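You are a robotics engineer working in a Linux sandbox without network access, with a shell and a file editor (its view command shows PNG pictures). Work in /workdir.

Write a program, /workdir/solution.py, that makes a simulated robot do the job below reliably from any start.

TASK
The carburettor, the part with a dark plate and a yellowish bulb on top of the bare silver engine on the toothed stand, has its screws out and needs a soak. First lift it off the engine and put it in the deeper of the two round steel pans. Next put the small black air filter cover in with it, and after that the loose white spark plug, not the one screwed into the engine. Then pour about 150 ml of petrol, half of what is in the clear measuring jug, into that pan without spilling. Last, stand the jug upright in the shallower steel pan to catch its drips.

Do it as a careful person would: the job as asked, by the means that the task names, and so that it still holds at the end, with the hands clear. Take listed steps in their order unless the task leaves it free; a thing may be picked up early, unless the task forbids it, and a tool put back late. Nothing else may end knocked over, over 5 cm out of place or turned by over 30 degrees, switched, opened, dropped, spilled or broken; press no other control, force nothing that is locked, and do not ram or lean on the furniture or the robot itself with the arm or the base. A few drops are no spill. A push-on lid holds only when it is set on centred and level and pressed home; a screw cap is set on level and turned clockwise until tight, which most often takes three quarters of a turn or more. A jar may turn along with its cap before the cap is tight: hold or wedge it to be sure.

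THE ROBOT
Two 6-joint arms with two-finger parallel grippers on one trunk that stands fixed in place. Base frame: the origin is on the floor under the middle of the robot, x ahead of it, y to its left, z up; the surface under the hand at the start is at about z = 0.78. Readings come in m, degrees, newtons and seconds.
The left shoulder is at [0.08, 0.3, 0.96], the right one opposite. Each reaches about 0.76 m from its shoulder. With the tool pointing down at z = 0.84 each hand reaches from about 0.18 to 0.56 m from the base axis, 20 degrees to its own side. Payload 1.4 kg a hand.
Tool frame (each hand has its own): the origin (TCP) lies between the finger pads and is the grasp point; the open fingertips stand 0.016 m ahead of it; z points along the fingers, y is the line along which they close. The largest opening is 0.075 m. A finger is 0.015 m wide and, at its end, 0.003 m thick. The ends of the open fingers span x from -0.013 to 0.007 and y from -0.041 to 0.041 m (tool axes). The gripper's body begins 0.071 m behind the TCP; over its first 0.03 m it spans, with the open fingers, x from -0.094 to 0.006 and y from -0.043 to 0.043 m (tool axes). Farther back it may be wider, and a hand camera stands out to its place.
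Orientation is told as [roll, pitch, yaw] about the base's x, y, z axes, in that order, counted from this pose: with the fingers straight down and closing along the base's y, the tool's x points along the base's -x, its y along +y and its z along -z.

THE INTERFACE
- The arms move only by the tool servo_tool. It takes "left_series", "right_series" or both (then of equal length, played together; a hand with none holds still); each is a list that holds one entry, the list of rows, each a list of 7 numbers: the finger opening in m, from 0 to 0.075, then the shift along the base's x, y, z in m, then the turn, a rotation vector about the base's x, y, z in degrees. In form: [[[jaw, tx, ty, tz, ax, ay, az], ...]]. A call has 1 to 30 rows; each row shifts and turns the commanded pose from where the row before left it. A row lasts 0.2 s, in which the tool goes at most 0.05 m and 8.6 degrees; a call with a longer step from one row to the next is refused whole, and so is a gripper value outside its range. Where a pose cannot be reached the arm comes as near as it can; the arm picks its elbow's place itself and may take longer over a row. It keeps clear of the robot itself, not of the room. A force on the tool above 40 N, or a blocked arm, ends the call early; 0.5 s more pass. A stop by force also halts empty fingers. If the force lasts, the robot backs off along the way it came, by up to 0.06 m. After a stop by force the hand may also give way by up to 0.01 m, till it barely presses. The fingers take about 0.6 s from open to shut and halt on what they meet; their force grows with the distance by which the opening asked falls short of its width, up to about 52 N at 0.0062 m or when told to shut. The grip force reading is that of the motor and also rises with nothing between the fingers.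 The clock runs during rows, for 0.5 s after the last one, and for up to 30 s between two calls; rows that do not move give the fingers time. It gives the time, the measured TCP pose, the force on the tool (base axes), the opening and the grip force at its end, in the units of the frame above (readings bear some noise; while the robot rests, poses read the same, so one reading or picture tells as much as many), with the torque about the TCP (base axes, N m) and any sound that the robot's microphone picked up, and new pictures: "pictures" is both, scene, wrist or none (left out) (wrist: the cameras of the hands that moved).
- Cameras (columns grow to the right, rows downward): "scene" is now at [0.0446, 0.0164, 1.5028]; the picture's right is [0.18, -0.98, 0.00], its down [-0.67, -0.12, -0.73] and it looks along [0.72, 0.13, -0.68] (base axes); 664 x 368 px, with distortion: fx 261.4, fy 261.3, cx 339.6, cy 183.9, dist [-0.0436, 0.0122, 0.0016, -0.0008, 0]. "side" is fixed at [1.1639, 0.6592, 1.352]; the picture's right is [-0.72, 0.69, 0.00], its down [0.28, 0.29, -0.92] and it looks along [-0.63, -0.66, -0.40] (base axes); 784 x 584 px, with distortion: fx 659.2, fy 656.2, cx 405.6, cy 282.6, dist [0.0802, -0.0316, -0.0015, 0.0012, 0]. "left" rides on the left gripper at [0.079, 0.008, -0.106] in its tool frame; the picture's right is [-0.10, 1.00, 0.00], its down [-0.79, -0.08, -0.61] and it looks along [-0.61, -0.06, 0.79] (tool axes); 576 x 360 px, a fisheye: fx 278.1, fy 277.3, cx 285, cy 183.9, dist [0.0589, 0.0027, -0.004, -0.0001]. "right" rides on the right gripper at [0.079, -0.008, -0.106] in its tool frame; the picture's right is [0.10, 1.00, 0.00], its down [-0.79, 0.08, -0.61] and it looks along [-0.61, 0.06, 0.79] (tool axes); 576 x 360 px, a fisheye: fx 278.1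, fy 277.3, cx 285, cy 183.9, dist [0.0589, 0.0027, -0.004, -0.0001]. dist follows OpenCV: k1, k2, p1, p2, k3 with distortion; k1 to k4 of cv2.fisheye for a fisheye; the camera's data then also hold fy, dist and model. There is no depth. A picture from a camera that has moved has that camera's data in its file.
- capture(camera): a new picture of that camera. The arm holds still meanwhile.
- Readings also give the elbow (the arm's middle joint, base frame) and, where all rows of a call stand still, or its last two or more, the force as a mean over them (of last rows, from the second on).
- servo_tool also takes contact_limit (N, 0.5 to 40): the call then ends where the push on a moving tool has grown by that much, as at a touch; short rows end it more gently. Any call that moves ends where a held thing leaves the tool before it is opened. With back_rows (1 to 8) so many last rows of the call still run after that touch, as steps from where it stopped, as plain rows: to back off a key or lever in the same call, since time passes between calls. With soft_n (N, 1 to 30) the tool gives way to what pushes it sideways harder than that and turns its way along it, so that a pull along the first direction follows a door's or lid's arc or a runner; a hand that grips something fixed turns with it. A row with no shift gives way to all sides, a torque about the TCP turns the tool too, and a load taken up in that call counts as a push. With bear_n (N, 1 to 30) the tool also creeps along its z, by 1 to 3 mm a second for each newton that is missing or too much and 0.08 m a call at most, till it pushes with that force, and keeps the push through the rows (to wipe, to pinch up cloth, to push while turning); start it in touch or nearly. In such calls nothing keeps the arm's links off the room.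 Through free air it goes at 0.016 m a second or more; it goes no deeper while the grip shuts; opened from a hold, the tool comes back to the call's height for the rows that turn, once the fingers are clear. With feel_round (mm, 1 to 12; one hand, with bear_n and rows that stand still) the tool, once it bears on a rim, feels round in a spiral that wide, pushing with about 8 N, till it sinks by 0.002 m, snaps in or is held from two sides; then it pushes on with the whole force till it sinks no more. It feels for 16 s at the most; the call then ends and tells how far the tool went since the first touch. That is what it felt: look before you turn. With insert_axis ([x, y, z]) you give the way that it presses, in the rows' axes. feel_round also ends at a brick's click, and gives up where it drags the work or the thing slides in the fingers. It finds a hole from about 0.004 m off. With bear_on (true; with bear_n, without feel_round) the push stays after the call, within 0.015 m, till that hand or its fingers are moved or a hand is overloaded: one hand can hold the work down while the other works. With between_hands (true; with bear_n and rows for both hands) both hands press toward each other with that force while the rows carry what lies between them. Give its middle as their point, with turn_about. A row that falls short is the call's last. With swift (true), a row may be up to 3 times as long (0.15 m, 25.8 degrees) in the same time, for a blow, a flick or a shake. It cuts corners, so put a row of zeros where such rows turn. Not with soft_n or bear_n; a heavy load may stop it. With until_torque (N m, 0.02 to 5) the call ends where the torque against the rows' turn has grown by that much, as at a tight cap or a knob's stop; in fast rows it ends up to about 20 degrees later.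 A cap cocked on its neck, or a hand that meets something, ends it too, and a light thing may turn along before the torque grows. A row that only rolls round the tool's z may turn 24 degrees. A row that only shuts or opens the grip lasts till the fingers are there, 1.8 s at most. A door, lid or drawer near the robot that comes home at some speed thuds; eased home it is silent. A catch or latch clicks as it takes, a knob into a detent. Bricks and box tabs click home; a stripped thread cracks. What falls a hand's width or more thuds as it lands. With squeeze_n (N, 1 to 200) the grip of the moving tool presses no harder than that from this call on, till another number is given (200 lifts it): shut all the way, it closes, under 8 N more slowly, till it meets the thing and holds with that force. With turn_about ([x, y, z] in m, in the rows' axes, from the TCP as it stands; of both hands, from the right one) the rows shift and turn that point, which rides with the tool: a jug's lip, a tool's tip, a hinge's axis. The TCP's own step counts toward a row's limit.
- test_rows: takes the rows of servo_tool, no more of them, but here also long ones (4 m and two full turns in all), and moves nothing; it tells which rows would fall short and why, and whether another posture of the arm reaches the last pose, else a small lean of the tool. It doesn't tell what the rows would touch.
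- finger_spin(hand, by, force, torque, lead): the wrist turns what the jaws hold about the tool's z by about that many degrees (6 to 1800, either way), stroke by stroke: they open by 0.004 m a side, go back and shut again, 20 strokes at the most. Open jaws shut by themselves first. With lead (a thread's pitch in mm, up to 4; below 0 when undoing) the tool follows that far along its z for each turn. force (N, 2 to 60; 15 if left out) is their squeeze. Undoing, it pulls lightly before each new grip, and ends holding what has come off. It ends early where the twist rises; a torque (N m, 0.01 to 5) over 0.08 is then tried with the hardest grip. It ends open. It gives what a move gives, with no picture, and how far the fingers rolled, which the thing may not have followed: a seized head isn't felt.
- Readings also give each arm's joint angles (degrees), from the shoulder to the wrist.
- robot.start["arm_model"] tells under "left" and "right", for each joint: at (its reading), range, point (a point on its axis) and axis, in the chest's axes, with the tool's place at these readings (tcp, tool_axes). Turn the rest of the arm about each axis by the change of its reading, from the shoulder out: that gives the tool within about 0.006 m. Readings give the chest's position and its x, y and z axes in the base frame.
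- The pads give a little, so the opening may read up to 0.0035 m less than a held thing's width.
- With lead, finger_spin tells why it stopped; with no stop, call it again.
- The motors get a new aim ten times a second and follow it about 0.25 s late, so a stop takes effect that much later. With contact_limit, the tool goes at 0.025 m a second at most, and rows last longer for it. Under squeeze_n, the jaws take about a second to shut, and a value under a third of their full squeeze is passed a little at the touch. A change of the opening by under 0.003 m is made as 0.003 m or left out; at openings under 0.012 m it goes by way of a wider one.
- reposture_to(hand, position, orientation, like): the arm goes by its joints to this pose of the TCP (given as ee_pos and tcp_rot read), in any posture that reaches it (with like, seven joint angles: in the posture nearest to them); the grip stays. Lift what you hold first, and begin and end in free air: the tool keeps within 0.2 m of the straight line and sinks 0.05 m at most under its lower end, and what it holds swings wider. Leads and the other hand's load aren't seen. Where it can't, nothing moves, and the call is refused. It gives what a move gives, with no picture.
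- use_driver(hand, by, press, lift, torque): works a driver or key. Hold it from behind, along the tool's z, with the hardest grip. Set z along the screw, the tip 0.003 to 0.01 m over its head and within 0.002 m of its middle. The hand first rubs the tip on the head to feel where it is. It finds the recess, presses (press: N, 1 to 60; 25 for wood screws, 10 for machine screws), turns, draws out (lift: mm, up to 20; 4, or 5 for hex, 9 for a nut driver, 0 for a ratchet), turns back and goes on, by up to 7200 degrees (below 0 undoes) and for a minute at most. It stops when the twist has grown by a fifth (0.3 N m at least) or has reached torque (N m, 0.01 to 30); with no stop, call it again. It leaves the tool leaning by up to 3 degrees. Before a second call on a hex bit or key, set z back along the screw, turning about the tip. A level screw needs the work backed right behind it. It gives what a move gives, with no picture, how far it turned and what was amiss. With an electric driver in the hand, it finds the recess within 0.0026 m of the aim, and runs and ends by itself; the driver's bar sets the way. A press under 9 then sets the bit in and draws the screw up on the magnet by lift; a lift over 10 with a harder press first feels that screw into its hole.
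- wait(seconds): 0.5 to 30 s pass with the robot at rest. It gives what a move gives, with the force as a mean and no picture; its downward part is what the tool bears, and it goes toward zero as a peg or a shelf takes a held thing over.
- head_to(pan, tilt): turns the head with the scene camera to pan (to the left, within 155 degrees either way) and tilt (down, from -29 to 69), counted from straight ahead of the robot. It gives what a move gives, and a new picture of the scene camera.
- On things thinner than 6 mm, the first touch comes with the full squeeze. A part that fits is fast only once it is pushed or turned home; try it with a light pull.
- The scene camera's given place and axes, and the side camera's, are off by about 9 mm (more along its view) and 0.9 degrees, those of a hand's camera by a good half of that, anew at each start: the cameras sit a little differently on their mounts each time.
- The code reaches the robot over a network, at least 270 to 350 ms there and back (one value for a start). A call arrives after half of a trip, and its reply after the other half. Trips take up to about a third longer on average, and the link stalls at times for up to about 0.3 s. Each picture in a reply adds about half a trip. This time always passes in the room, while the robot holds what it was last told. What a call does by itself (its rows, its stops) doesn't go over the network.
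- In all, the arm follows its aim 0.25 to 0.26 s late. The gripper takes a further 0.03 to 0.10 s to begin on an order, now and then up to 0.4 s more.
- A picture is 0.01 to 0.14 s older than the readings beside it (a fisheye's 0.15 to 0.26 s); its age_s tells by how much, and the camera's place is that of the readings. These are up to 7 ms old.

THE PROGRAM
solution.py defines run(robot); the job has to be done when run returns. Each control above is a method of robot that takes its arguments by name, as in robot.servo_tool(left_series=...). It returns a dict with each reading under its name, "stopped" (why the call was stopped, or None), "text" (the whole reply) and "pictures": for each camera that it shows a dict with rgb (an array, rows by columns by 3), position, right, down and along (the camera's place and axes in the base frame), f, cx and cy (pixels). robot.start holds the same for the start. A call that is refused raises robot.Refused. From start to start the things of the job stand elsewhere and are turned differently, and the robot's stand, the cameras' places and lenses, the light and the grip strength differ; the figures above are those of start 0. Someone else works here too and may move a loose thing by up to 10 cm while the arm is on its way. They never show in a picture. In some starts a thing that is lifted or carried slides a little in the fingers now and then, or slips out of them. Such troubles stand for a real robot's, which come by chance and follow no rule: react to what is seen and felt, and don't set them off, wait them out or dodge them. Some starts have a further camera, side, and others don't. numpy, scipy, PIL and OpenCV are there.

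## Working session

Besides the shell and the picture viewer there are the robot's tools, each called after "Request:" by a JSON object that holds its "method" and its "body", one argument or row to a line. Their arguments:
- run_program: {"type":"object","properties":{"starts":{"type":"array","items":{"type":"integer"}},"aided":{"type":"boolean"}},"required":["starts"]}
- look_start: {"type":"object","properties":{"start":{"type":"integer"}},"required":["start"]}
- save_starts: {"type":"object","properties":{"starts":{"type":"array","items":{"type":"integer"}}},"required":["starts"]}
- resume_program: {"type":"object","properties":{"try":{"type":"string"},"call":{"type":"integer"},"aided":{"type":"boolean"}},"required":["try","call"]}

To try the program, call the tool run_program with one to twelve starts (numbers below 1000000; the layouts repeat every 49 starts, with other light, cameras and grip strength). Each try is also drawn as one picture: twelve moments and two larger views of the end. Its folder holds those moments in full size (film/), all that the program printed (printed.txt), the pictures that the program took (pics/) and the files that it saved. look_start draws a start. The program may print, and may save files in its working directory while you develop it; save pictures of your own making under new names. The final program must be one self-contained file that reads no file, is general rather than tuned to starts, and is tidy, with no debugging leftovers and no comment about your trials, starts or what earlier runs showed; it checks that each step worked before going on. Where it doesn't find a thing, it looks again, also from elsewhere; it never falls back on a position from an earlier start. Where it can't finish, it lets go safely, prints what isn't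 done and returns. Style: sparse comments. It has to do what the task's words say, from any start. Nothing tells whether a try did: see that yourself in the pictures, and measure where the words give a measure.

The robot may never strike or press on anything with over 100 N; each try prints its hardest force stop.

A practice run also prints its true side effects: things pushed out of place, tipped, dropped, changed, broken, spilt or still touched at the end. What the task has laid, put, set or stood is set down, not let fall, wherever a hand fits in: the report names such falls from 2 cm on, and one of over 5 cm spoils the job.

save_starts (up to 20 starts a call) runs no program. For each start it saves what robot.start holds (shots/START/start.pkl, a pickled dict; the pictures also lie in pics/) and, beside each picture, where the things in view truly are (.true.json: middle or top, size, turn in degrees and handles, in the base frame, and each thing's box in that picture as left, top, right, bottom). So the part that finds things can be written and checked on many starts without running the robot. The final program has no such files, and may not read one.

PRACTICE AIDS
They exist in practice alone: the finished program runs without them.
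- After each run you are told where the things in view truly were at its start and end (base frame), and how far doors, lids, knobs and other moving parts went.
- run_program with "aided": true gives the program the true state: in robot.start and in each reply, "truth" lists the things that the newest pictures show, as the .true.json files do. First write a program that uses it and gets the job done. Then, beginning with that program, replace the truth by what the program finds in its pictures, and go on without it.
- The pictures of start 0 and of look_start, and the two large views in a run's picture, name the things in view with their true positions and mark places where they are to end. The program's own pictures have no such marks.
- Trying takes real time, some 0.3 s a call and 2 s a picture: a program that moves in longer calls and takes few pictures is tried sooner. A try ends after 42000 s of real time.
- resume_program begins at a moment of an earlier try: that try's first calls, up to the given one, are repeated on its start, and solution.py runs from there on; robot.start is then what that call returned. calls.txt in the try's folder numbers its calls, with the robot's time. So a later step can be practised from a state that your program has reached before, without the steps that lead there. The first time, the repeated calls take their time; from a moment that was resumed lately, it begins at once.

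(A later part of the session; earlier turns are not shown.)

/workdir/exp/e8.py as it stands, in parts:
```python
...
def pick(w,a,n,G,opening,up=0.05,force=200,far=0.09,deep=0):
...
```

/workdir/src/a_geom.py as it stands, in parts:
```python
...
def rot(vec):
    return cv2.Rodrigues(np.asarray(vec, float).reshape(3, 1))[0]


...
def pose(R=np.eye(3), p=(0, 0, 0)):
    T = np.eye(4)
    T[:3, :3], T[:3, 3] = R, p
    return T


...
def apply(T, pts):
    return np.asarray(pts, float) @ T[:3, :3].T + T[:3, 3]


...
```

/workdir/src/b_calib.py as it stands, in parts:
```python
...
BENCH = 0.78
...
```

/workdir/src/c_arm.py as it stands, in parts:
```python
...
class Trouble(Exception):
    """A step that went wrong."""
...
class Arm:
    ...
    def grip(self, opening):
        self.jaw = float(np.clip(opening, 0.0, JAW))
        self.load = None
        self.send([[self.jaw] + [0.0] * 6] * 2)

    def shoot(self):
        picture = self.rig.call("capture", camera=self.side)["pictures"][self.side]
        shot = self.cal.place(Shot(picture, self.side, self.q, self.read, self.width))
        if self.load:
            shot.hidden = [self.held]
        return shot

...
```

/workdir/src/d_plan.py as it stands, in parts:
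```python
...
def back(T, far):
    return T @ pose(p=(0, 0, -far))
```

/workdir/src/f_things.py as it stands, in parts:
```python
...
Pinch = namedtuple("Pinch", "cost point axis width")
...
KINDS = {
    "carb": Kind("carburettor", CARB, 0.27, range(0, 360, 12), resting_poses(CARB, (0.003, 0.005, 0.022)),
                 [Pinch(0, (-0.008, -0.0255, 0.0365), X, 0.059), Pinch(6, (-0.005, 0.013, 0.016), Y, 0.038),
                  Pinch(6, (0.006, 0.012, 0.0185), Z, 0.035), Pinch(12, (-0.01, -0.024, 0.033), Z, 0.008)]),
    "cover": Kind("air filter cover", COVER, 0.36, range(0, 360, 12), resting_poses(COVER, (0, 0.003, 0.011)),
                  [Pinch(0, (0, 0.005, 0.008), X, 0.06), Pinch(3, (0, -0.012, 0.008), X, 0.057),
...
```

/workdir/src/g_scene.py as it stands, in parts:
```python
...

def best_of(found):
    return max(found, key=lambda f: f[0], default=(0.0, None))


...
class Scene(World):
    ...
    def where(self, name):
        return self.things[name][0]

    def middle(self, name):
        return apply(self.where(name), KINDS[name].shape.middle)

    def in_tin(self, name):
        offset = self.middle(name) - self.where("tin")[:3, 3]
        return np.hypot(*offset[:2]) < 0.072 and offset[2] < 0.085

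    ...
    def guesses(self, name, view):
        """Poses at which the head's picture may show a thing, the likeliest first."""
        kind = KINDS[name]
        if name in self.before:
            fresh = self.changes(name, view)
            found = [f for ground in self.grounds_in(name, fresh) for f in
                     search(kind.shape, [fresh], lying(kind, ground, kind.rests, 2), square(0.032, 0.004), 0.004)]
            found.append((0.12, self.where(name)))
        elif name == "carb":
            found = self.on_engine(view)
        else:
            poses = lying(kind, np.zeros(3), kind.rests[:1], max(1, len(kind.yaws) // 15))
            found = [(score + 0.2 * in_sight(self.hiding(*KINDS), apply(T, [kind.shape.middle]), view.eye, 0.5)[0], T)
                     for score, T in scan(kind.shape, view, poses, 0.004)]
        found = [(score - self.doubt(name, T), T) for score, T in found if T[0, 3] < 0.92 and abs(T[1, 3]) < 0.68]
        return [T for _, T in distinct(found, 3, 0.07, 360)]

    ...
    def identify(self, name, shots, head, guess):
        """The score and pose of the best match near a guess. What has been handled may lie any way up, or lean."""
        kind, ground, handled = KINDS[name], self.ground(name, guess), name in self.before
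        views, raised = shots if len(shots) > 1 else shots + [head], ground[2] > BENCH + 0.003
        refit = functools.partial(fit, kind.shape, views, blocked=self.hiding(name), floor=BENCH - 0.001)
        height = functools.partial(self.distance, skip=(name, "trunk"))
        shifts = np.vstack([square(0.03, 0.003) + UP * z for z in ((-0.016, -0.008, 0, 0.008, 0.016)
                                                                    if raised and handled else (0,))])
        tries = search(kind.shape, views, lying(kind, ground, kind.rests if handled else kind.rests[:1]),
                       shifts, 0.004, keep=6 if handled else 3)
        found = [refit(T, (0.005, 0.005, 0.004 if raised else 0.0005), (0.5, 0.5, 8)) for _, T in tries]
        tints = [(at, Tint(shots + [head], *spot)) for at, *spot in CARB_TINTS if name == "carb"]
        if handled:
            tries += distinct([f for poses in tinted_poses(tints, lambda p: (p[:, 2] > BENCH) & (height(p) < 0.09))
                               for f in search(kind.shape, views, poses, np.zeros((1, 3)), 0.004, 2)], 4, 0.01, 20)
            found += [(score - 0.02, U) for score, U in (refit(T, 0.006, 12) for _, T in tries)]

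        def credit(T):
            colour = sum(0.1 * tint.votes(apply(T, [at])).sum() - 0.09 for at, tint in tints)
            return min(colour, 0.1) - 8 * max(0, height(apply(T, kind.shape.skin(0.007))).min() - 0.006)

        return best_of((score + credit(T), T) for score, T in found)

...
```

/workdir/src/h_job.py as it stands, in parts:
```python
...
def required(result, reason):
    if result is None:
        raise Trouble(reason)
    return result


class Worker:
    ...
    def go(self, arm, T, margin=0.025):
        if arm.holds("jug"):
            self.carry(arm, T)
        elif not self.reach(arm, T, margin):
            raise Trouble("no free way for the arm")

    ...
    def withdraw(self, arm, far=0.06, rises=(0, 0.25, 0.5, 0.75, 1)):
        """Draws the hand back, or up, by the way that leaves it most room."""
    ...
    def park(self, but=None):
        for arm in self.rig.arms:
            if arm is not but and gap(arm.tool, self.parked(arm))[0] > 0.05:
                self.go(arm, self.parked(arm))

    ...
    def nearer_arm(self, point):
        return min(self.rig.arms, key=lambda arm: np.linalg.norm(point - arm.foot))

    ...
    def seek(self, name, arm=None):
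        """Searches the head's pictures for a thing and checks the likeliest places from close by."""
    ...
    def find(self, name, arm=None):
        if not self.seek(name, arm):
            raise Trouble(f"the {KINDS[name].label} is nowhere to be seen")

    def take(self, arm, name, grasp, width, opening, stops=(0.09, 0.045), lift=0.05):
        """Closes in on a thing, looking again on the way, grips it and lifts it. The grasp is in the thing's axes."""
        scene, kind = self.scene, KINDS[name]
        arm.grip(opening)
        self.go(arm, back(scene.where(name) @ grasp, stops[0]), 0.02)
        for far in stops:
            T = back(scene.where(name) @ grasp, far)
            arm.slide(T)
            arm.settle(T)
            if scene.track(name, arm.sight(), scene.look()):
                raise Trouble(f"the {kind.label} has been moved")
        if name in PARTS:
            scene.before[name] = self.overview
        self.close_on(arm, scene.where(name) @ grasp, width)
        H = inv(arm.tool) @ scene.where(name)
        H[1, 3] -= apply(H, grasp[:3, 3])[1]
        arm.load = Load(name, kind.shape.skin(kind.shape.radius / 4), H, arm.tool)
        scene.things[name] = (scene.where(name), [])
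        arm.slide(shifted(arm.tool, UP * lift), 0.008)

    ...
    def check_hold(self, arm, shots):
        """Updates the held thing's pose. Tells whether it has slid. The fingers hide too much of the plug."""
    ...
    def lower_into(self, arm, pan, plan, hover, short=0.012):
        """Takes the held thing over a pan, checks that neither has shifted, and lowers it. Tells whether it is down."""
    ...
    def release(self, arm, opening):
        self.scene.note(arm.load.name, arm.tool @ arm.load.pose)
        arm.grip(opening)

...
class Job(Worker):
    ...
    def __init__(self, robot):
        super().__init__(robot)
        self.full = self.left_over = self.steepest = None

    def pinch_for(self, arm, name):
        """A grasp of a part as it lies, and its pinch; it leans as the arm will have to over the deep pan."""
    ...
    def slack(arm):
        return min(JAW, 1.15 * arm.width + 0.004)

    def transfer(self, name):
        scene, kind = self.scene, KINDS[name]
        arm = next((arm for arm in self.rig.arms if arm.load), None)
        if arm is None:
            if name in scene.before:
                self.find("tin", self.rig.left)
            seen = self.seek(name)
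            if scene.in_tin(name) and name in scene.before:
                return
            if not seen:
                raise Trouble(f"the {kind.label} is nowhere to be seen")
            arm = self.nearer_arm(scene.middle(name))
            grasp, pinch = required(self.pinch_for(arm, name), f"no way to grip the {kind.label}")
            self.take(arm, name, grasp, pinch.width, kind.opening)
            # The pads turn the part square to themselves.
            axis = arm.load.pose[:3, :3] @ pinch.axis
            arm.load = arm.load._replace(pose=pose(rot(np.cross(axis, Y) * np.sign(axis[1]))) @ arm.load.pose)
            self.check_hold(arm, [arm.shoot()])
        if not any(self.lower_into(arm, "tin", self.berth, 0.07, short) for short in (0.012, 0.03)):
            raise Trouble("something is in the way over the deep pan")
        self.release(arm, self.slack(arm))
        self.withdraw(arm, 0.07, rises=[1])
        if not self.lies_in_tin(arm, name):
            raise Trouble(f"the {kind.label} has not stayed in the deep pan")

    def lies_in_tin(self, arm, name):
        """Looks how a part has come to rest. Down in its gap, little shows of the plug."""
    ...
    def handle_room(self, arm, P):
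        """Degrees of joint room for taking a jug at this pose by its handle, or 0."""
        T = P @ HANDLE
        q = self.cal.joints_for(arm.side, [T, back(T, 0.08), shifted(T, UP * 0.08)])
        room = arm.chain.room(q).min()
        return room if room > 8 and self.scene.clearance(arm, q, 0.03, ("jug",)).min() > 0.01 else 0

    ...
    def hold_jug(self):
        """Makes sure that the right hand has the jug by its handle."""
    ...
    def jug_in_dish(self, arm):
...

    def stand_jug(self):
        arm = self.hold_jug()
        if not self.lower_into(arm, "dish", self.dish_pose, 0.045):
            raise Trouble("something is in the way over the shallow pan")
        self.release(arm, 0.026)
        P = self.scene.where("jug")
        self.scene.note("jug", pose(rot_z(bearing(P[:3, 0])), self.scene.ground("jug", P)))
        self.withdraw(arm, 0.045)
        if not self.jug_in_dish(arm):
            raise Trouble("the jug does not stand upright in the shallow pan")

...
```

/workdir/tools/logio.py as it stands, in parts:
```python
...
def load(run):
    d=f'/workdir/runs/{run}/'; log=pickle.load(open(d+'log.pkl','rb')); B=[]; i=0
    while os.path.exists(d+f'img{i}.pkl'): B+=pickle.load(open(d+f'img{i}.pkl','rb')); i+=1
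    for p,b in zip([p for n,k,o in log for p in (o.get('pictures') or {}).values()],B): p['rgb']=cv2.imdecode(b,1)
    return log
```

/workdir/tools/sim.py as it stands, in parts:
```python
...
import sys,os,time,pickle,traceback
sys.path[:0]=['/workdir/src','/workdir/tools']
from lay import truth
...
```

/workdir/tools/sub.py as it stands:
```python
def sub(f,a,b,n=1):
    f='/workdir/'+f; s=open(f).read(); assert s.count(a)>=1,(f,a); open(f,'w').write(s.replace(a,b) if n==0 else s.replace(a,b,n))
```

```bash
cd /workdir; cat src/c_arm.py src/d_plan.py; cat exp/diag.py exp/wrap.py exp/dry.py exp/drop.py
```

```text
from b_calib import *


class Trouble(Exception):
    """A step that went wrong."""


# pose: of the thing in the tool's axes; origin: the tool's pose when it was taken
Load = namedtuple("Load", "name points pose origin")


class Rig:
    """The robot, its newest readings and its calibration."""

    def __init__(self, robot):
        self.robot = robot
        self.now = start = robot.start
        chest = pose(np.array(start["chest axes"]).T, start["chest position"])
        chains = {s: Kinematics(start["arm_model"][s], chest) for s in SIDES}
        self.cal = Calibration(chains, None)
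        self.arms = self.left, self.right = Arm(self, "left"), Arm(self, "right")

    def call(self, name, **args):
        try:
            reply = getattr(self.robot, name)(**args)
        except self.robot.Refused as refusal:
            raise Trouble(str(refusal)) from refusal
        if "left_ee_pos" in reply:
            self.now = reply
        return reply


class Arm:
    """Moves one hand to true poses. Rows shift the command, so the sag already taken up stays taken up."""

    def __init__(self, rig, side):
        self.rig, self.side, self.cal = rig, side, rig.cal
        self.chain = rig.cal.chains[side]
        self.jaw = min(self.width, JAW)
        self.load = None
        self.own = np.zeros(6)

    def reading(self, name):
        return self.rig.now[f"{self.side}_{name}"]

    @property
    def q(self):
        return np.radians(self.reading("joint angles"))[Kinematics.JOINTS]

    @property
    def width(self):
        return self.reading("width")

    @property
    def empty(self):
        return self.width < 0.0015

    @property
    def held(self):
        return apply(self.load.pose, self.load.points) if self.load else None

    @property
    def read(self):
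        return pose(Rotation.from_euler("xyz", self.reading("tcp_rot"), degrees=True).as_matrix() @ DOWN_POSE,
                    self.reading("ee_pos"))

    @property
    def tool(self):
        return self.cal.tool_at(self.side, self.q, self.read) @ twist(self.own)

    @property
    def foot(self):
        return self.chain.points[0]

    def holds(self, name):
        return bool(self.load) and self.load.name == name

    def rows(self, start, stops, step, turn):
        rows = []
        for stop in stops:
            far, angle = gap(start, stop)
            n = max(1, math.ceil(max(far / step, angle / turn)))
            move = np.r_[stop[:3, 3] - start[:3, 3], np.degrees(rotvec(stop[:3, :3] @ start[:3, :3].T))] / n
            rows += [[self.jaw] + move.tolist()] * n
            start = stop
        return rows

    def send(self, rows, **options):
        """Plays rows. Tells whether all of them were within reach."""
        for i in range(0, len(rows), 30):
            reply = self.rig.call("servo_tool", **{f"{self.side}_series": [rows[i:i + 30]]}, **options)
            if reply["stopped"]:
                raise Trouble(reply["stopped"])
            if self.load and self.empty:
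                raise Trouble("it slipped out of the fingers")
            if any("out of reach" in key for key in reply):
                return False
        return True

    def play(self, path, step=0.035, turn=6.0):
        """Follows a list of joint readings."""
        return self.send(self.rows(self.read, self.chain.forward(path), step, turn))

    def follow(self, poses, step=0.012, turn=4.0):
        """Follows a list of true poses."""
        path = self.cal.joints_for(self.side, poses @ inv(twist(self.own)))
        if np.isnan(path).any():
            raise Trouble("out of reach")
        return self.play(path, step, turn)

    def slide(self, T, step=0.012):
        return self.follow(line(self.tool, T), step)

    def settle(self, T, budget=0.025):
        """Works off what sag and friction leave. The budget (m) keeps a blocked arm from being wound up."""
        for _ in range(4):
            here, read = self.tool, self.read
            far, angle = gap(here, T)
            if far < 0.0015 and angle < 0.6 or budget < 0.001:
                break
            gain = min(0.9, budget / (far + 1e-6))
            budget -= gain * far
            self.send(self.rows(read, [blend(here, T, gain) @ inv(here) @ read], 0.01, 3.0))

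    def arrive(self, T, step):
        """Goes the last bit to a pose at which the hand may touch something. Gives how far short it stays."""
        self.slide(T, step)
        self.settle(T, np.clip(1.4 * gap(self.tool, T)[0] - 0.001, 0.003, 0.018))
        return gap(self.tool, T)[0]

    def grip(self, opening):
        self.jaw = float(np.clip(opening, 0.0, JAW))
        self.load = None
        self.send([[self.jaw] + [0.0] * 6] * 2)

    def shoot(self):
        picture = self.rig.call("capture", camera=self.side)["pictures"][self.side]
        shot = self.cal.place(Shot(picture, self.side, self.q, self.read, self.width))
        if self.load:
            shot.hidden = [self.held]
        return shot

    def sight(self):
        """A picture, from which the hand also learns how far it is off in this posture."""
        shot = self.shoot()
        self.cal.link(shot, 0.002, 0.016)
        if self.cal.refine(shot, give=4.0) >= 30:
            self.own = shot.own
        shot.own = self.own
        return self.cal.place(shot)
from c_arm import *


def hand_balls(opening):
    """The gripper and its camera as balls (x, y, z, radius) in tool axes."""
    balls = []
    for s in (-1, 1):
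        balls += [(x, s * (opening / 2 + r), z, r) for x, z, r in (
            (0.005, 0.014, 0.002), (-0.001, 0.014, 0.002), (0.004, 0.003, 0.003), (-0.009, 0.002, 0.003),
            (0.002, -0.009, 0.005), (-0.018, -0.012, 0.005), (0.0, -0.023, 0.008), (-0.030, -0.028, 0.007),
            (-0.003, -0.041, 0.012), (-0.025, -0.046, 0.011), (-0.050, -0.048, 0.009), (-0.005, -0.060, 0.015),
            (-0.035, -0.062, 0.014), (-0.062, -0.063, 0.013), (-0.085, -0.064, 0.012))]
    balls += [(x, y, -0.084, 0.018) for x in (-0.010, -0.044, -0.078) for y in (-0.028, 0.0, 0.028)]
    balls += [(-0.044, 0, z, 0.035) for z in (-0.115, -0.145, -0.175)]
    balls += [(x, 0, -0.114, 0.011) for x in (0.0, 0.02, 0.04, 0.06)] + [(0.085, 0, -0.114, 0.022)]
    return np.array(balls)


def arm_balls(arm, q, opening=None):
    """Centres and radii of the balls of the hand, a held thing and the arm, for an array of joint readings."""
    T, points, links = arm.cal.true_frames(arm.side, q)
    balls = hand_balls(arm.jaw if opening is None else opening)
    if arm.load:
        balls = np.vstack([balls, np.c_[arm.held, np.zeros(len(arm.load.points))]])
    centres = balls[:, :3] @ np.swapaxes(T[:, :3, :3], 1, 2) + T[:, None, :3, 3]
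    outward = links[3] @ (arm.chain.axes[4] * np.sign(arm.chain.axes[4] @ arm.chain.out))
    elbow, bend, wrist = points[2:5]
    rest = [wrist + 0.06 * outward, bend + 0.02 * outward] + [bend + s * (elbow - bend) for s in np.linspace(0, 1, 6)]
    radii = np.r_[balls[:, 3], 0.043, 0.043, 0.047, 0.04, 0.04, 0.04, 0.045, 0.055]
    return np.concatenate([centres, np.stack(rest, 1)], 1), radii


def box_distance(p, low, high):
    d = np.maximum(np.asarray(low) - p, p - np.asarray(high))
    return np.linalg.norm(np.maximum(d, 0), axis=-1) + np.minimum(d.max(-1), 0)


def solid_distance(solid, p):
    """Signed distance from points to a box or a rod, or to a prism, a drum or a flared wall along z."""
    kind, a, b = solid[:3]
    if kind == "box":
        return box_distance(p, a, b)
    if kind == "prism":
        run = np.roll(a, -1, 0) - a
        out = np.c_[run[:, 1], -run[:, 0]] / np.linalg.norm(run, axis=1)[:, None]
        side = (p[..., :2] @ out.T - (a * out).sum(1)).max(-1)
        return box_distance(np.stack([side, p[..., 2]], -1), (-1, b[0]), (0, b[1]))
    if kind != "rod":
        p = np.stack([np.hypot(p[..., 0], p[..., 1]), p[..., 2]], -1)
    if kind == "drum":
        return box_distance(p, (-a, b[0]), (a, b[1]))
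    p, run = p - a, np.subtract(b, a)
    p = p - np.clip(p @ run / (run @ run), 0, 1)[..., None] * run + 1e-9
    far = np.linalg.norm(p, axis=-1)
    return far - (far / np.linalg.norm(p / solid[3], axis=-1) if np.ndim(solid[3]) else solid[3])


class World:
    """What the arms must keep clear of: each entry is a pose and solids in that pose's axes."""

    def __init__(self):
        self.edge = 0.15
        self.things = {
            "bench": (np.eye(4), [("box", (0.15, -2, 0), (3, 2, BENCH))]),
            "trunk": (np.eye(4), [("box", (-0.2, -0.42, 0.7), (0.152, 0.42, 0.91)), ("drum", 0.04, (0.8, 1.6))]
                      + [("rod", np.array([0.08, y, 0.9]), (0.08, y, 0.98), 0.033) for y in (-0.3, 0.3)])}

    def distance(self, points, skip=()):
        best = np.full(points.shape[:-1], 1.0)
        for name, (T, solids) in self.things.items():
            if name not in skip:
                local = apply(inv(T), points)
                for solid in solids:
                    best = np.minimum(best, solid_distance(solid, local))
        return best

    def relief(self, centre, half, cell):
        """Heights of the things' tops on a square grid."""
        u = np.arange(-half, half + cell / 2, cell)
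        points = np.dstack(np.meshgrid(u, u, indexing="ij") + (np.full((len(u),) * 2, 0.12),)) + centre
        for _ in range(40):
            points[..., 2] -= np.maximum(self.distance(points), 0)
        return points[..., 2]

    def lowered(self, T, points, spare=0.0, skip=()):
        """The pose to which a thing with these points sinks before it meets something."""
        for _ in range(12):
            T = shifted(T, UP * (spare - self.distance(apply(T, points), skip).min()))
        return T

    def clearance(self, arm, q, opening=None, skip=()):
        """Least gap for each row of joint readings; -1 where they are out of range."""
        q = np.atleast_2d(q)
        ok = arm.chain.room(q) > 0
        gaps = np.full(len(q), -1.0)
        if ok.any():
            centres, radii = arm_balls(arm, q[ok], opening)
            gaps[ok] = (self.distance(centres, skip) - radii).min(1)
        return gaps

    def stopovers(self, arm, ends, count, rng):
        """Random postures on the way between two others."""
        swings = [bearing(T[:3, 3] - arm.foot) for T in arm.chain.forward(ends)]
        share = rng.uniform(-0.15, 1.15, count)
        swing = swings[0] + share * (swings[1] - swings[0]) + rng.normal(0, 6, count)
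        far, high = rng.uniform(0.16, 0.55, count), BENCH + 0.06 + 0.38 * rng.random(count) ** 1.7
        q = arm.chain.solve(np.array([pose(tool_axes(s, lean), arm.foot * (1, 1, 0) + heading(s) * r + UP * z)
                                      for s, r, z, lean in zip(swing, far, high, rng.uniform(-10, 55, count))]))
        share = np.clip(share + rng.normal(0, 0.4, count), 0, 1)[:, None]
        q[:, 4:] = (ends[0] + share * (ends[1] - ends[0]))[:, 4:]
        near = ends[rng.integers(2, size=count // 8)] + rng.normal(0, 0.13, (count // 8, 6))
        return np.vstack([q, near])

    def route(self, arm, goal, margin=0.03):
        """Joint readings that lead the arm round the things to the goal, or None. A load is kept low."""
        ends = np.array([np.clip(arm.q, arm.chain.low + 0.01, arm.chain.high - 0.01), goal])
        weights = np.array([0.4, 0.4, 0.35, 0.22, 0.18, 0.08])
        end_gaps = np.minimum(self.clearance(arm, ends), margin) - 0.002

        def leg(a, b):
            n = max(1, math.ceil(np.linalg.norm((b - a) * weights) / 0.015))
            return a + (b - a) * np.arange(1, n + 1)[:, None] / n

        def free(qs):
            near = np.linalg.norm((qs[:, None] - ends) * weights, axis=-1)
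            return self.clearance(arm, qs) >= np.minimum((end_gaps + 0.15 * near).min(1), margin)

        if arm.chain.room(ends[1]) <= 0:
            return None
        if free(leg(*ends)).all():
            return leg(*ends)
        rng = np.random.default_rng(0)
        for count in (1500, 3000):
            nodes = self.stopovers(arm, ends, count, rng)
            nodes = np.vstack([ends, nodes[free(nodes) & (arm.chain.room(nodes) > 4)]])
            span = np.linalg.norm((nodes[:, None] - nodes) * weights, axis=-1)
            x, _, z = arm.chain.forward(nodes)[:, :3, 3].T
            toll = 1 + bool(arm.load) * (150 * (z - BENCH) ** 2 + 200 * np.maximum(self.edge + 0.03 - x, 0))
            close = span <= np.sort(span, 1)[:, min(20, len(nodes) - 1), None]
            cost = (close | close.T) * (span + 0.01) * (toll + toll[:, None])
            known = set()
            for _ in range(300):
                before = csgraph.dijkstra(cost, indices=0, return_predecessors=True)[1]
                if before[1] < 0:
                    break
                stops = [1]
                while stops[0]:
                    stops.insert(0, before[stops[0]])
                for a, b in set(zip(stops, stops[1:])) - known:
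                    if free(leg(nodes[a], nodes[b])).all():
                        known.add((a, b))
                    else:
                        cost[a, b] = cost[b, a] = 0
                if known.issuperset(zip(stops, stops[1:])):
                    path = []
                    while len(stops) > 1:
                        k = max(k for k in range(1, len(stops)) if (k <= 2 or not arm.load)
                                and free(leg(*nodes[stops][[0, k]])).all())
                        path += list(leg(*nodes[stops][[0, k]])) + [nodes[stops[k]]]
                        stops = stops[k:]
                    return np.array(path[:-1])
        return None

    def choose(self, arm, options, opening=None, touch=(), room=4, least=0.002):
        """Of (cost, poses, result), the cheapest that the arm can do. It may come right up to what it may touch."""
        best = (np.inf, None)
        if options:
            q = arm.cal.joints_for(arm.side, [poses for _, poses, _ in options])
            rooms = arm.chain.room(q).min(1)
            costs = np.array([cost for cost, _, _ in options]) + 0.5 * np.maximum(0, 20 - rooms)
            others = set(self.things) - set(touch)
            for k in np.argsort(costs):
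                if costs[k] > best[0]:
                    break
                if rooms[k] > room and self.clearance(arm, q[k], opening, others).min() > -0.001:
                    free = self.clearance(arm, q[k], opening, touch).min()
                    cost = costs[k] + 400 * max(0, least + 0.018 - free)
                    if free > least and cost < best[0]:
                        best = (cost, options[k][2])
        return best[1]


def aimed(point, far, azimuth, lean, roll=0.0):
    """The tool's pose from which its camera sees the point just past the fingertips."""
    R = tool_axes(azimuth, lean, roll)
    return pose(R, point - R @ (np.array([0.08, 0, -0.106]) + far * np.array([-0.39, 0, 0.92])))


def back(T, far):
    return T @ pose(p=(0, 0, -far))
NAMES={'carb':'carburettor','cover':'air filter cover','plug':'new spark plug','tin':'steel wash tin','dish':'screw dish','jug':'measuring jug'}
def say(*a):
    with open('diag.txt','a') as f: print(f'[{len(LOG)-1}]',*a,file=f)
def err(n,T):
    t=TRUTH.get(NAMES[n])
    if t is None or T is None: return ''
    c=apply(T,{'carb':(0,0,0.0185),'cover':(0,0,0.0133),'plug':(0,0,0),'tin':(0,0,0.0285),'dish':(0,0,0.0205),'jug':(0.0155,0,0.072)}[n])
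    d=(c-t['centre'])*1e3; y=wrap(bearing(T[:3,2 if n=='plug' else 0])-t['yaw']) if n not in('tin','dish') else 0
    return f"err {d[0]:.0f},{d[1]:.0f},{d[2]:.0f} yaw {y:.0f} tilt {math.degrees(math.acos(np.clip(T[2,2],-1,1))):.0f}/{t['tilt']:.0f}"
_vi=View.__init__
def _init(s,p):
    _vi(s,p); s.i=len(LOG)-1; s.truth=dict(TRUTH)
View.__init__=_init
def bare(v): return {k:x for k,x in v.__dict__.items() if k not in('rgb','links') and (k!='mask' or not v.fisheye)}
def spy(owner,name,after):
    get,put=(owner.__getitem__,owner.__setitem__) if isinstance(owner,dict) else (lambda n:getattr(owner,n),lambda n,f:setattr(owner,n,f))
    f=get(name)
    def g(*a,**k):
        t=time.process_time(); pre={n:x[0] for n,x in JOB[0].scene.things.items() if x[1]}; out='raised'
        try:
            out=f(*a,**k); return out
        finally: after(out,time.process_time()-t,pre,*a,**k)
    put(name,g)
JOB=[None]; _ji=Job.__init__
def _jinit(s,r): _ji(s,r); JOB[0]=s
Job.__init__=_jinit
def _n(shape): return next(n for n,k in KINDS.items() if k.shape is shape)
def a_id(out,t,pre,sc,n,views,head,guess):
    NOTES.append(('identify',n,[bare(v) for v in views+[head]],guess,pre,list(sc.before),out)); say('identify',n,len(views),f'{out[0]:.2f}',err(n,out[1]),'guess',err(n,guess),f'{t:.0f}s')
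spy(Scene,'identify',a_id)
def a_tr(out,t,pre,sc,n,shot,head):
    NOTES.append(('track',n,[bare(shot),bare(head)],None,pre,list(sc.before),(out,sc.where(n)))); say('track',n,out,'was',err(n,pre[n]),'now',err(n,sc.where(n)),f'{t:.0f}s')
spy(Scene,'track',a_tr)
def a_ih(out,t,pre,shape,shots,H,roll=3):
    n=_n(shape); NOTES.append(('in_hand',n,[bare(v) for v in shots],H,pre,[],out)); say('in_hand',n,'was',err(n,shots[-1].tool@H),'now',err(n,shots[-1].tool@out),f'w {shots[-1].opening} {t:.0f}s')
spy(globals(),'in_hand',a_ih)
def a_pe(out,t,pre,shot,H):
    NOTES.append(('petrol','jug',[bare(shot)],H,pre,[],out)); say('petrol',f'{out[0]:.2f} {out[1]:.0f}',{k:v for k,v in TRUTH.get(NAMES['jug'],{}).items() if k not in('name','centre','size','yaw','box','handles','foot_top_z')})
spy(globals(),'petrol_in',a_pe)
_rel=Worker.release
def _release(s,arm,o):
    n=arm.load.name; _rel(s,arm,o); say('release',n,((s.scene.middle(n)-s.scene.where('dish' if n=='jug' else 'tin')[:3,3])*1e3).round())
Worker.release=_release
_fit=fit
def fit(shape,views,T,shift,turn,*a,**k):
    import sys
    out=_fit(shape,views,T,shift,turn,*a,**k); who=sys._getframe(1).f_code.co_name
    if who in('lies_in_tin','jug_in_dish'):
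        n=_n(shape); NOTES.append(('after',n,[bare(v) for v in views],T,{n:x[0] for n,x in JOB[0].scene.things.items() if x[1]},[],out)); say('after',n,len(views),f'{out[0]:.2f}','was',err(n,T),'now',err(n,out[1]))
    return out
_print=print
def print(*a,**k):
    _print(*a,**k)
    if 'file' not in k: say(*a)
import pickle, traceback, time
np.set_printoptions(precision=4,suppress=True,linewidth=170)
LOG=[]; TRUTH={}; NOTES=[]
class Spy:
    def __init__(s,r):
        s.r=r; s.start=r.start; s.Refused=r.Refused; LOG.append(('start',{},r.start)); s.upd(r.start)
    def upd(s,o):
        for t in o.get('truth') or []: TRUTH[t['name']]=t
    def __getattr__(s,n):
        f=getattr(s.r,n)
        def g(**kw):
            o=f(**kw); o['real']=time.time(); LOG.append((n,kw,o)); s.upd(o)
            if o.get('stopped'): print(f'   [{len(LOG)-1}] stopped:',o['stopped'][:200])
            return o
        return g
_run=globals().get('run')
def run(robot):
    t=time.process_time(); t0=time.time()
    try: (globals().get('main') or _run)(Spy(robot))
    except Exception: print(traceback.format_exc())
    finally:
        P=[p for n,k,o in LOG for p in (o.get('pictures') or {}).values()]; B=[cv2.imencode('.png',np.asarray(p.pop('rgb'),np.uint8))[1] for p in P]
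        for i in range(0,len(B),40): pickle.dump(B[i:i+40],open(f'img{i//40}.pkl','wb'))
        pickle.dump(LOG,open('log.pkl','wb')); pickle.dump(NOTES,open('notes.pkl','wb')); print('cpu',round(time.process_time()-t),'real',round(time.time()-t0))
_tt=Job.tilt_to; _pi=petrol_in; POURED=[0]
def _tilt(s,arm,az,tilt,step=0.012,turn=3.0):
    if tilt>60: POURED[0]=150
    return _tt(s,arm,az,min(tilt,50))
Job.tilt_to=_tilt
def petrol_in(shot,H):
    s,v=_pi(shot,H); return s,v-POURED[0]
import os,re,json
_k=re.search(r'start(\d+)',os.getcwd()); DROP=json.load(open('/workdir/drops.json')).get(_k.group(1) if _k else '',{})
print(DROP)
_send=Arm.send
def _dsend(s,rows,**o):
    n=s.load and s.load.name
    if n=='jug': n='rim' if s.width<0.007 else 'handle' if JOB[0].left_over is None else 'after'
    if n in DROP:
        if len(rows)>DROP[n]:
            k=DROP.pop(n); _send(s,rows[:k]); w=min(0.075,s.width+0.02); say('dropping',n,s.tool[:3,3].round(3))
            s.rig.call('servo_tool',**{f'{s.side}_series':[[[w]+r[1:] for r in rows[k:k+2]]+[[w]+[0.0]*6]*2+[[0.0]*7]]})
            raise Trouble('DEV DROP')
        DROP[n]-=len(rows)
    return _send(s,rows,**o)
Arm.send=_dsend
if DROP.get('only')=='parts':
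    def _nop(s): s.full=s.left_over=0
    Job.pour=Job.stand_jug=_nop
if DROP.get('only')=='jug':
    Job.transfer=lambda s,n:None
```

```bash
cd /workdir; cp -r src old/src_020; cat > /tmp/e1.py <<'EOF'
import sys; sys.path.insert(0,'/workdir/tools')
from sub import sub
sub('src/h_job.py','''        scene, kind = self.scene, KINDS[name]
        arm.grip(opening)
        self.go(arm, back(''','''        scene, kind = self.scene, KINDS[name]
        self.park(but=arm)
        arm.grip(opening)
        self.go(arm, back(''')
sub('src/h_job.py','''    def transfer(self, name):
        scene, kind = self.scene, KINDS[name]
        arm = next((arm for arm in self.rig.arms if arm.load), None)
        if arm is None:
            if name in scene.before:
                self.find("tin", self.rig.left)
            seen = self.seek(name)
            if scene.in_tin(name) and name in scene.before:
                return
            if not seen:
                raise Trouble(f"the {kind.label} is nowhere to be seen")
            arm = self.nearer_arm(scene.middle(name))
            grasp, pinch = required(self.pinch_for(arm, name), f"no way to grip the {kind.label}")
            self.take(arm, name, grasp, pinch.width, kind.opening)
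            # The pads turn the part square to themselves.
            axis = arm.load.pose[:3, :3] @ pinch.axis
            arm.load = arm.load._replace(pose=pose(rot(np.cross(axis, Y) * np.sign(axis[1]))) @ arm.load.pose)
            self.check_hold(arm, [arm.shoot()])
        if not any(self.lower_into(arm, "tin", self.berth, 0.07, short) for short in (0.012, 0.03)):
            raise Trouble("something is in the way over the deep pan")
        self.release(arm, self.slack(arm))
        self.withdraw(arm, 0.07, rises=[1])
        if not self.lies_in_tin(arm, name):
            raise Trouble(f"the {kind.label} has not stayed in the deep pan")
''','''    def pick(self, name):
        """Picks a part up and gives the arm, or None if it may stay where it lies in the deep pan."""
        scene, kind = self.scene, KINDS[name]
        if name in scene.before:
            self.find("tin", self.rig.left)
        seen = self.seek(name)
        inside = name in scene.before and scene.in_tin(name)
        if not seen and not inside:
            raise Trouble(f"the {kind.label} is nowhere to be seen")
        arm = self.nearer_arm(scene.middle(name))
        choice = self.pinch_for(arm, name) if seen else None
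        if inside:
            # What has tumbled into the pan gets one try at being laid down properly.
            if choice is None or name in self.laid:
                return None
            self.laid.add(name)
        grasp, pinch = required(choice, f"no way to grip the {kind.label}")
        self.take(arm, name, grasp, pinch.width, kind.opening)
        # The pads turn the part square to themselves.
        axis = arm.load.pose[:3, :3] @ pinch.axis
        arm.load = arm.load._replace(pose=pose(rot(np.cross(axis, Y) * np.sign(axis[1]))) @ arm.load.pose)
        self.check_hold(arm, [arm.shoot()])
        return arm

    def transfer(self, name):
        arm = next((arm for arm in self.rig.arms if arm.load), None) or self.pick(name)
        if arm is None:
            return
        if not any(self.lower_into(arm, "tin", self.berth, 0.07, short) for short in (0.012, 0.03)):
            raise Trouble("something is in the way over the deep pan")
        self.release(arm, self.slack(arm))
        self.laid.add(name)
        self.withdraw(arm, 0.07, rises=[1])
        if not self.lies_in_tin(arm, name):
            raise Trouble(f"the {KINDS[name].label} has not stayed in the deep pan")
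''')
sub('src/h_job.py','''        self.full = self.left_over = self.steepest = None
''','''        self.full = self.left_over = self.steepest = None
        self.laid = set()
''')
sub('src/h_job.py','''    def stand_jug(self):
        arm = self.hold_jug()
''','''    def stand_jug(self):
        arm = self.rig.right
        if not arm.load:
            self.find("jug", arm)
            if not self.handle_room(arm, self.scene.where("jug")) and self.jug_in_dish(arm):
                return
        self.hold_jug()
''')
sub('src/g_scene.py','''def best_of(found):''','''def at_hand(points):
    return (points[..., 0] < 0.92) & (np.abs(points[..., 1]) < 0.68) & (points[..., 2] > BENCH - 0.001)


def best_of(found):''')
sub('src/g_scene.py','''for score, T in found if T[0, 3] < 0.92 and abs(T[1, 3]) < 0.68]''','''for score, T in found if at_hand(apply(T, kind.shape.middle))]''')
sub('src/g_scene.py','''lambda p: (p[:, 2] > BENCH) & (height(p) < 0.09))''','''lambda p: at_hand(p) & (height(p) < 0.09))''')
sub('src/d_plan.py','''            toll = 1 + bool(arm.load) * (150 * (z - BENCH) ** 2 + 200 * np.maximum(self.edge + 0.03 - x, 0))
''','''            brink = np.maximum(self.edge + 0.03 + 0.6 * (z - BENCH) - x, 0)
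            toll = 1 + bool(arm.load) * (150 * (z - BENCH) ** 2 + 100 * brink)
''')
sub('src/f_things.py','Pinch(6, (-0.005, 0.013, 0.016), Y, 0.038)','Pinch(6, (-0.005, 0.013, 0.016), Y, 0.05)')
EOF
python /tmp/e1.py; cat tools/par.sh tools/sim.py; grep -n "after\|identify cover" runs/020_start*/diag.txt | cut -c1-190 | head -60
```

```text
#!/bin/bash
export OMP_NUM_THREADS=1 OPENBLAS_NUM_THREADS=1; f=$1; shift
python $f 0 "$@" >/tmp/o0 2>&1 & python $f 1 "$@" >/tmp/o1 2>&1; wait
if grep -q Traceback /tmp/o0 /tmp/o1; then cat /tmp/o0 /tmp/o1; else sort -k2,2 -s /tmp/o0 /tmp/o1; fi
"""offline planning check: perfect servo, perception from truth. usage: par.sh tools/sim.py [starts]"""
import sys,os,time,pickle,traceback
sys.path[:0]=['/workdir/src','/workdir/tools']
from lay import truth
import h_job,g_scene
from h_job import *
np.set_printoptions(precision=3,suppress=True,linewidth=170)
NAMES={'carb':'carburettor','cover':'air filter cover','plug':'new spark plug','tin':'steel wash tin','dish':'screw dish','jug':'measuring jug'}
class Robot:
    class Refused(Exception): pass
    def __init__(s,k):
        s.start=pickle.load(open(f'/workdir/shots/{k}/start.pkl','rb')); T=truth(k); s.now=dict(s.start)
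        s.P={n:pose(rot_z(T[m]['yaw']),T[m]['centre'][:2]+[T[m]['foot_top_z'][0]]) for n,m in NAMES.items()}
        s.P['jug']=s.P['jug']@pose(p=[-0.0155,0,0]); s.P['plug']=shifted(s.P['plug'],UP*0.009)@pose(rot(Y*np.pi/2))
        s.ch={h:Kinematics(s.start['arm_model'][h],pose(np.eye(3),s.start['chest position'])) for h in SIDES}
        s.cmd={h:s.ch[h].home.copy() for h in SIDES}; s.T=dict(s.cmd); s.held={}; s.rows=s.calls=s.pics=0; s.notes=[]
    def servo_tool(s,**kw):
        h='left' if 'left_series' in kw else 'right'; far=False; s.calls+=1
        for r in kw[h+'_series'][0]:
            assert np.linalg.norm(r[1:4])<=0.05 and np.linalg.norm(r[4:])<=8.6 and 0<=r[0]<=0.075,r
            s.rows+=1; C=s.cmd[h]; s.cmd[h]=C=pose(rot(np.radians(r[4:]))@C[:3,:3],C[:3,3]+r[1:4]); q=s.ch[h].solve(C)
            if np.isnan(q).any() or (q<s.ch[h].low).any() or (q>s.ch[h].high).any(): far=True; continue
            s.T[h]=C; s.now[h+'_joint angles']=np.insert(np.degrees(q),2,0).tolist(); s.now[h+'_ee_pos']=C[:3,3].tolist()
            s.now[h+'_tcp_rot']=Rotation.from_matrix(C[:3,:3]@DOWN_POSE).as_euler('xyz',degrees=True).tolist()
            if r[0]==0 and h not in s.held:
                n=min(s.P,key=lambda n:KINDS[n].shape.distance(apply(inv(s.P[n]),C[:3,3])))
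                s.held[h]=(n,inv(C)@s.P[n]); s.now[h+'_width']=s.w if n in PARTS else .0096
            elif r[0]>0:
                if h in s.held:
                    n=s.held.pop(h)[0]; ref=s.P['tin' if n!='jug' else 'dish']; d=(apply(s.P[n],KINDS[n].shape.middle)-ref[:3,3])*1e3
                    s.notes.append(f"{n}@{d[0]:.0f},{d[1]:.0f},{d[2]:.0f} y{bearing(s.P[n][:3,0 if n!='plug' else 2]):.0f} t{math.degrees(math.acos(min(1,s.P[n][2,2]))):.0f} r{s.ch[h].room(q):.0f}")
                s.now[h+'_width']=r[0]
            if h in s.held: s.P[s.held[h][0]]=C@s.held[h][1]
        if far: s.notes.append('FAR'); s.cmd[h]=s.T[h].copy()
        return dict(s.now,**({'x out of reach':1} if far else {}))
    def capture(s,camera): s.pics+=1; return dict(pictures=s.start['pictures'])
    def head_to(s,**kw): s.pics+=1; return dict(s.now)
    def wait(s,**kw): return dict(s.now)
def stub(R):
    Calibration.solve=lambda c:{'a':8}; Calibration.learn=lambda c,s:None; Calibration.link=lambda *a:None
    Scene.guesses=lambda s,n,v:[R.P[n]]; Scene.identify=lambda s,n,v,h,g:(0.5,R.P[n]); Scene.track=lambda s,n,a,b:False
    def edge(s,v): s.edge=R.P['carb'][0,3]-0.222
    Scene.find_edge=edge; h_job.in_hand=lambda sh,shots,H,roll=0:H
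    h_job.fit=lambda sh,v,T,*a,**k:(0.5,T); vols=iter([300]*3+[150]*9); h_job.petrol_in=lambda s,H:(0.5,next(vols))
_pf=Job.pinch_for
def pf(s,arm,n):
    o=_pf(s,arm,n)
    if o is not None:
        T=s.scene.where(n)@o[0]; ax=inv(o[0])[:3,:3]@o[1].axis
        s.rig.robot.w=o[1].width; s.rig.robot.notes.append(f"<{n} p{o[1].cost} lean{math.degrees(math.atan2(-T[2,0],-T[2,2])):.0f} roll{math.degrees(math.asin(T[2,1])):.0f} off{math.degrees(math.acos(min(1,abs(ax[1])))):.0f}>")
    return o
Job.pinch_for=pf
if __name__=='__main__':
    starts=[int(x) for x in sys.argv[2:]] or sorted(int(x) for x in os.listdir('/workdir/shots'))
    for k in starts[int(sys.argv[1])::2]:
        R=Robot(k); stub(R); t=time.process_time(); h_job.print=lambda s:R.notes.append('|'+s+'|')
        try: run(R)
        except Exception: print(traceback.format_exc())
        print(f's {k:2d} cpu {time.process_time()-t:.0f} calls {R.calls} rows {R.rows} pics {R.pics}',' ; '.join(R.notes),flush=True)
runs/020_start52/diag.txt:19:[168] after carb 2 0.31 was err 5,2,12 yaw -7 tilt 180/180 now err 5,-4,-1 yaw 0 tilt 178/180
runs/020_start52/diag.txt:20:[177] identify cover 3 0.58 err 1,-0,-0 yaw -0 tilt 0/0 guess err 0,3,0 yaw -1 tilt 0/0 2s
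runs/020_start52/diag.txt:27:[228] identify cover 3 0.60 err 1,-1,-0 yaw -0 tilt 0/0 guess err -5,-8,0 yaw 173 tilt 180/0 11s
runs/020_start52/diag.txt:34:[271] after cover 2 0.16 was err -11,7,14 yaw 21 tilt 0/33 now err 1,8,9 yaw -2 tilt 27/33
runs/020_start52/diag.txt:35:[272] identify cover 2 0.29 err 9,-14,6 yaw -94 tilt 98/33 guess err -11,7,14 yaw 21 tilt 0/33 8s
runs/020_start52/diag.txt:49:[374] after plug 2 0.22 was err 2,2,2 yaw 92 tilt 78/90 now err -1,-5,-2 yaw 103 tilt 68/90
runs/020_start53/diag.txt:12:[117] identify cover 3 0.57 err -1,0,0 yaw 1 tilt 0/0 guess err -1,-1,0 yaw 0 tilt 0/0 2s
runs/020_start53/diag.txt:19:[164] identify cover 3 0.61 err -0,1,0 yaw 0 tilt 0/0 guess err -6,-6,8 yaw -176 tilt 138/0 9s
runs/020_start53/diag.txt:24:[205] identify cover 3 0.64 err -1,0,1 yaw 1 tilt 0/0 guess err -7,-5,0 yaw 178 tilt 180/0 10s
runs/020_start53/diag.txt:31:[248] after cover 2 0.21 was err 3,3,-1 yaw 6 tilt 0/0 now err -6,2,8 yaw 5 tilt 5/0
runs/020_start53/diag.txt:32:[249] identify cover 2 0.26 err 9,1,-8 yaw 175 tilt 105/0 guess err 3,3,-1 yaw 6 tilt 0/0 9s
runs/020_start53/diag.txt:44:[342] after plug 2 0.33 was err 2,1,1 yaw 106 tilt 90/90 now err 3,1,3 yaw 100 tilt 110/90
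runs/020_start57/diag.txt:18:[166] after carb 2 0.21 was err -0,6,4 yaw 1 tilt 180/180 now err 1,3,-1 yaw -2 tilt 176/180
runs/020_start57/diag.txt:20:[178] identify cover 3 0.57 err 1,1,0 yaw -1 tilt 0/0 guess err -2,1,0 yaw 5 tilt 0/0 2s
runs/020_start57/diag.txt:27:[224] identify cover 3 0.58 err 0,1,0 yaw -1 tilt 0/0 guess err -10,-7,0 yaw 175 tilt 180/0 10s
runs/020_start57/diag.txt:34:[269] after cover 2 0.34 was err -4,14,17 yaw -11 tilt 0/38 now err 0,1,1 yaw -4 tilt 34/38
runs/020_start57/diag.txt:46:[365] after plug 2 0.30 was err -2,-1,14 yaw 86 tilt 65/101 now err 3,-5,10 yaw 94 tilt 94/101
runs/020_start60/diag.txt:42:[343] after carb 2 0.34 was err 7,2,4 yaw -5 tilt 180/180 now err 2,3,-0 yaw -3 tilt 176/180
runs/020_start60/diag.txt:43:[353] identify cover 3 0.57 err 1,-0,0 yaw -0 tilt 0/0 guess err 2,2,0 yaw 6 tilt 0/0 2s
runs/020_start60/diag.txt:50:[400] identify cover 3 0.51 err 1,-0,0 yaw -0 tilt 0/0 guess err -14,-16,26 yaw 172 tilt 105/0 9s
runs/020_start60/diag.txt:57:[436] after cover 2 0.29 was err 13,-1,18 yaw 2 tilt 0/31 now err 3,-3,0 yaw -3 tilt 25/31
runs/020_start60/diag.txt:58:[437] identify cover 2 0.27 err -5,17,26 yaw 67 tilt 98/31 guess err 13,-1,18 yaw 2 tilt 0/31 11s
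runs/020_start60/diag.txt:70:[529] after plug 2 0.26 was err 0,3,8 yaw 90 tilt 65/103 now err -7,2,14 yaw 89 tilt 59/103
runs/020_start73/diag.txt:17:[148] after carb 2 0.37 was err -5,4,5 yaw 2 tilt 0/0 now err -2,-0,-0 yaw 1 tilt 2/0
runs/020_start73/diag.txt:18:[157] identify cover 3 0.59 err -3,-0,1 yaw 1 tilt 0/0 guess err -3,2,0 yaw 10 tilt 0/0 2s
runs/020_start73/diag.txt:25:[202] identify cover 3 0.42 err -3,1,0 yaw 1 tilt 177/180 guess err -3,-3,0 yaw -2 tilt 180/180 10s
runs/020_start73/diag.txt:32:[252] after cover 2 0.51 was err -1,-0,-1 yaw -0 tilt 180/180 now err 2,-1,-1 yaw -3 tilt 173/180
runs/020_start73/diag.txt:44:[352] after plug 2 0.31 was err 7,12,18 yaw 16 tilt 52/90 now err 6,6,18 yaw 33 tilt 56/90
runs/020_start76/diag.txt:49:[349] after jug 3 0.28 was err -2,2,2 yaw -3 tilt 0/0 now err 6,-0,-0 yaw 0 tilt 1/0
runs/020_start80/diag.txt:1:[-1] {'only': 'jug', 'rim': 3, 'after': 8}
runs/020_start80/diag.txt:26:[167] dropping after [ 0.609 -0.353  0.938]
runs/020_start80/diag.txt:35:[229] after jug 3 0.31 was err -5,-1,3 yaw -5 tilt 0/0 now err -2,-4,2 yaw -0 tilt 1/0
runs/020_start81/diag.txt:1:[-1] {'only': 'jug', 'handle': 4, 'after': 18}
runs/020_start81/diag.txt:32:[218] dropping after [ 0.721 -0.276  0.925]
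```

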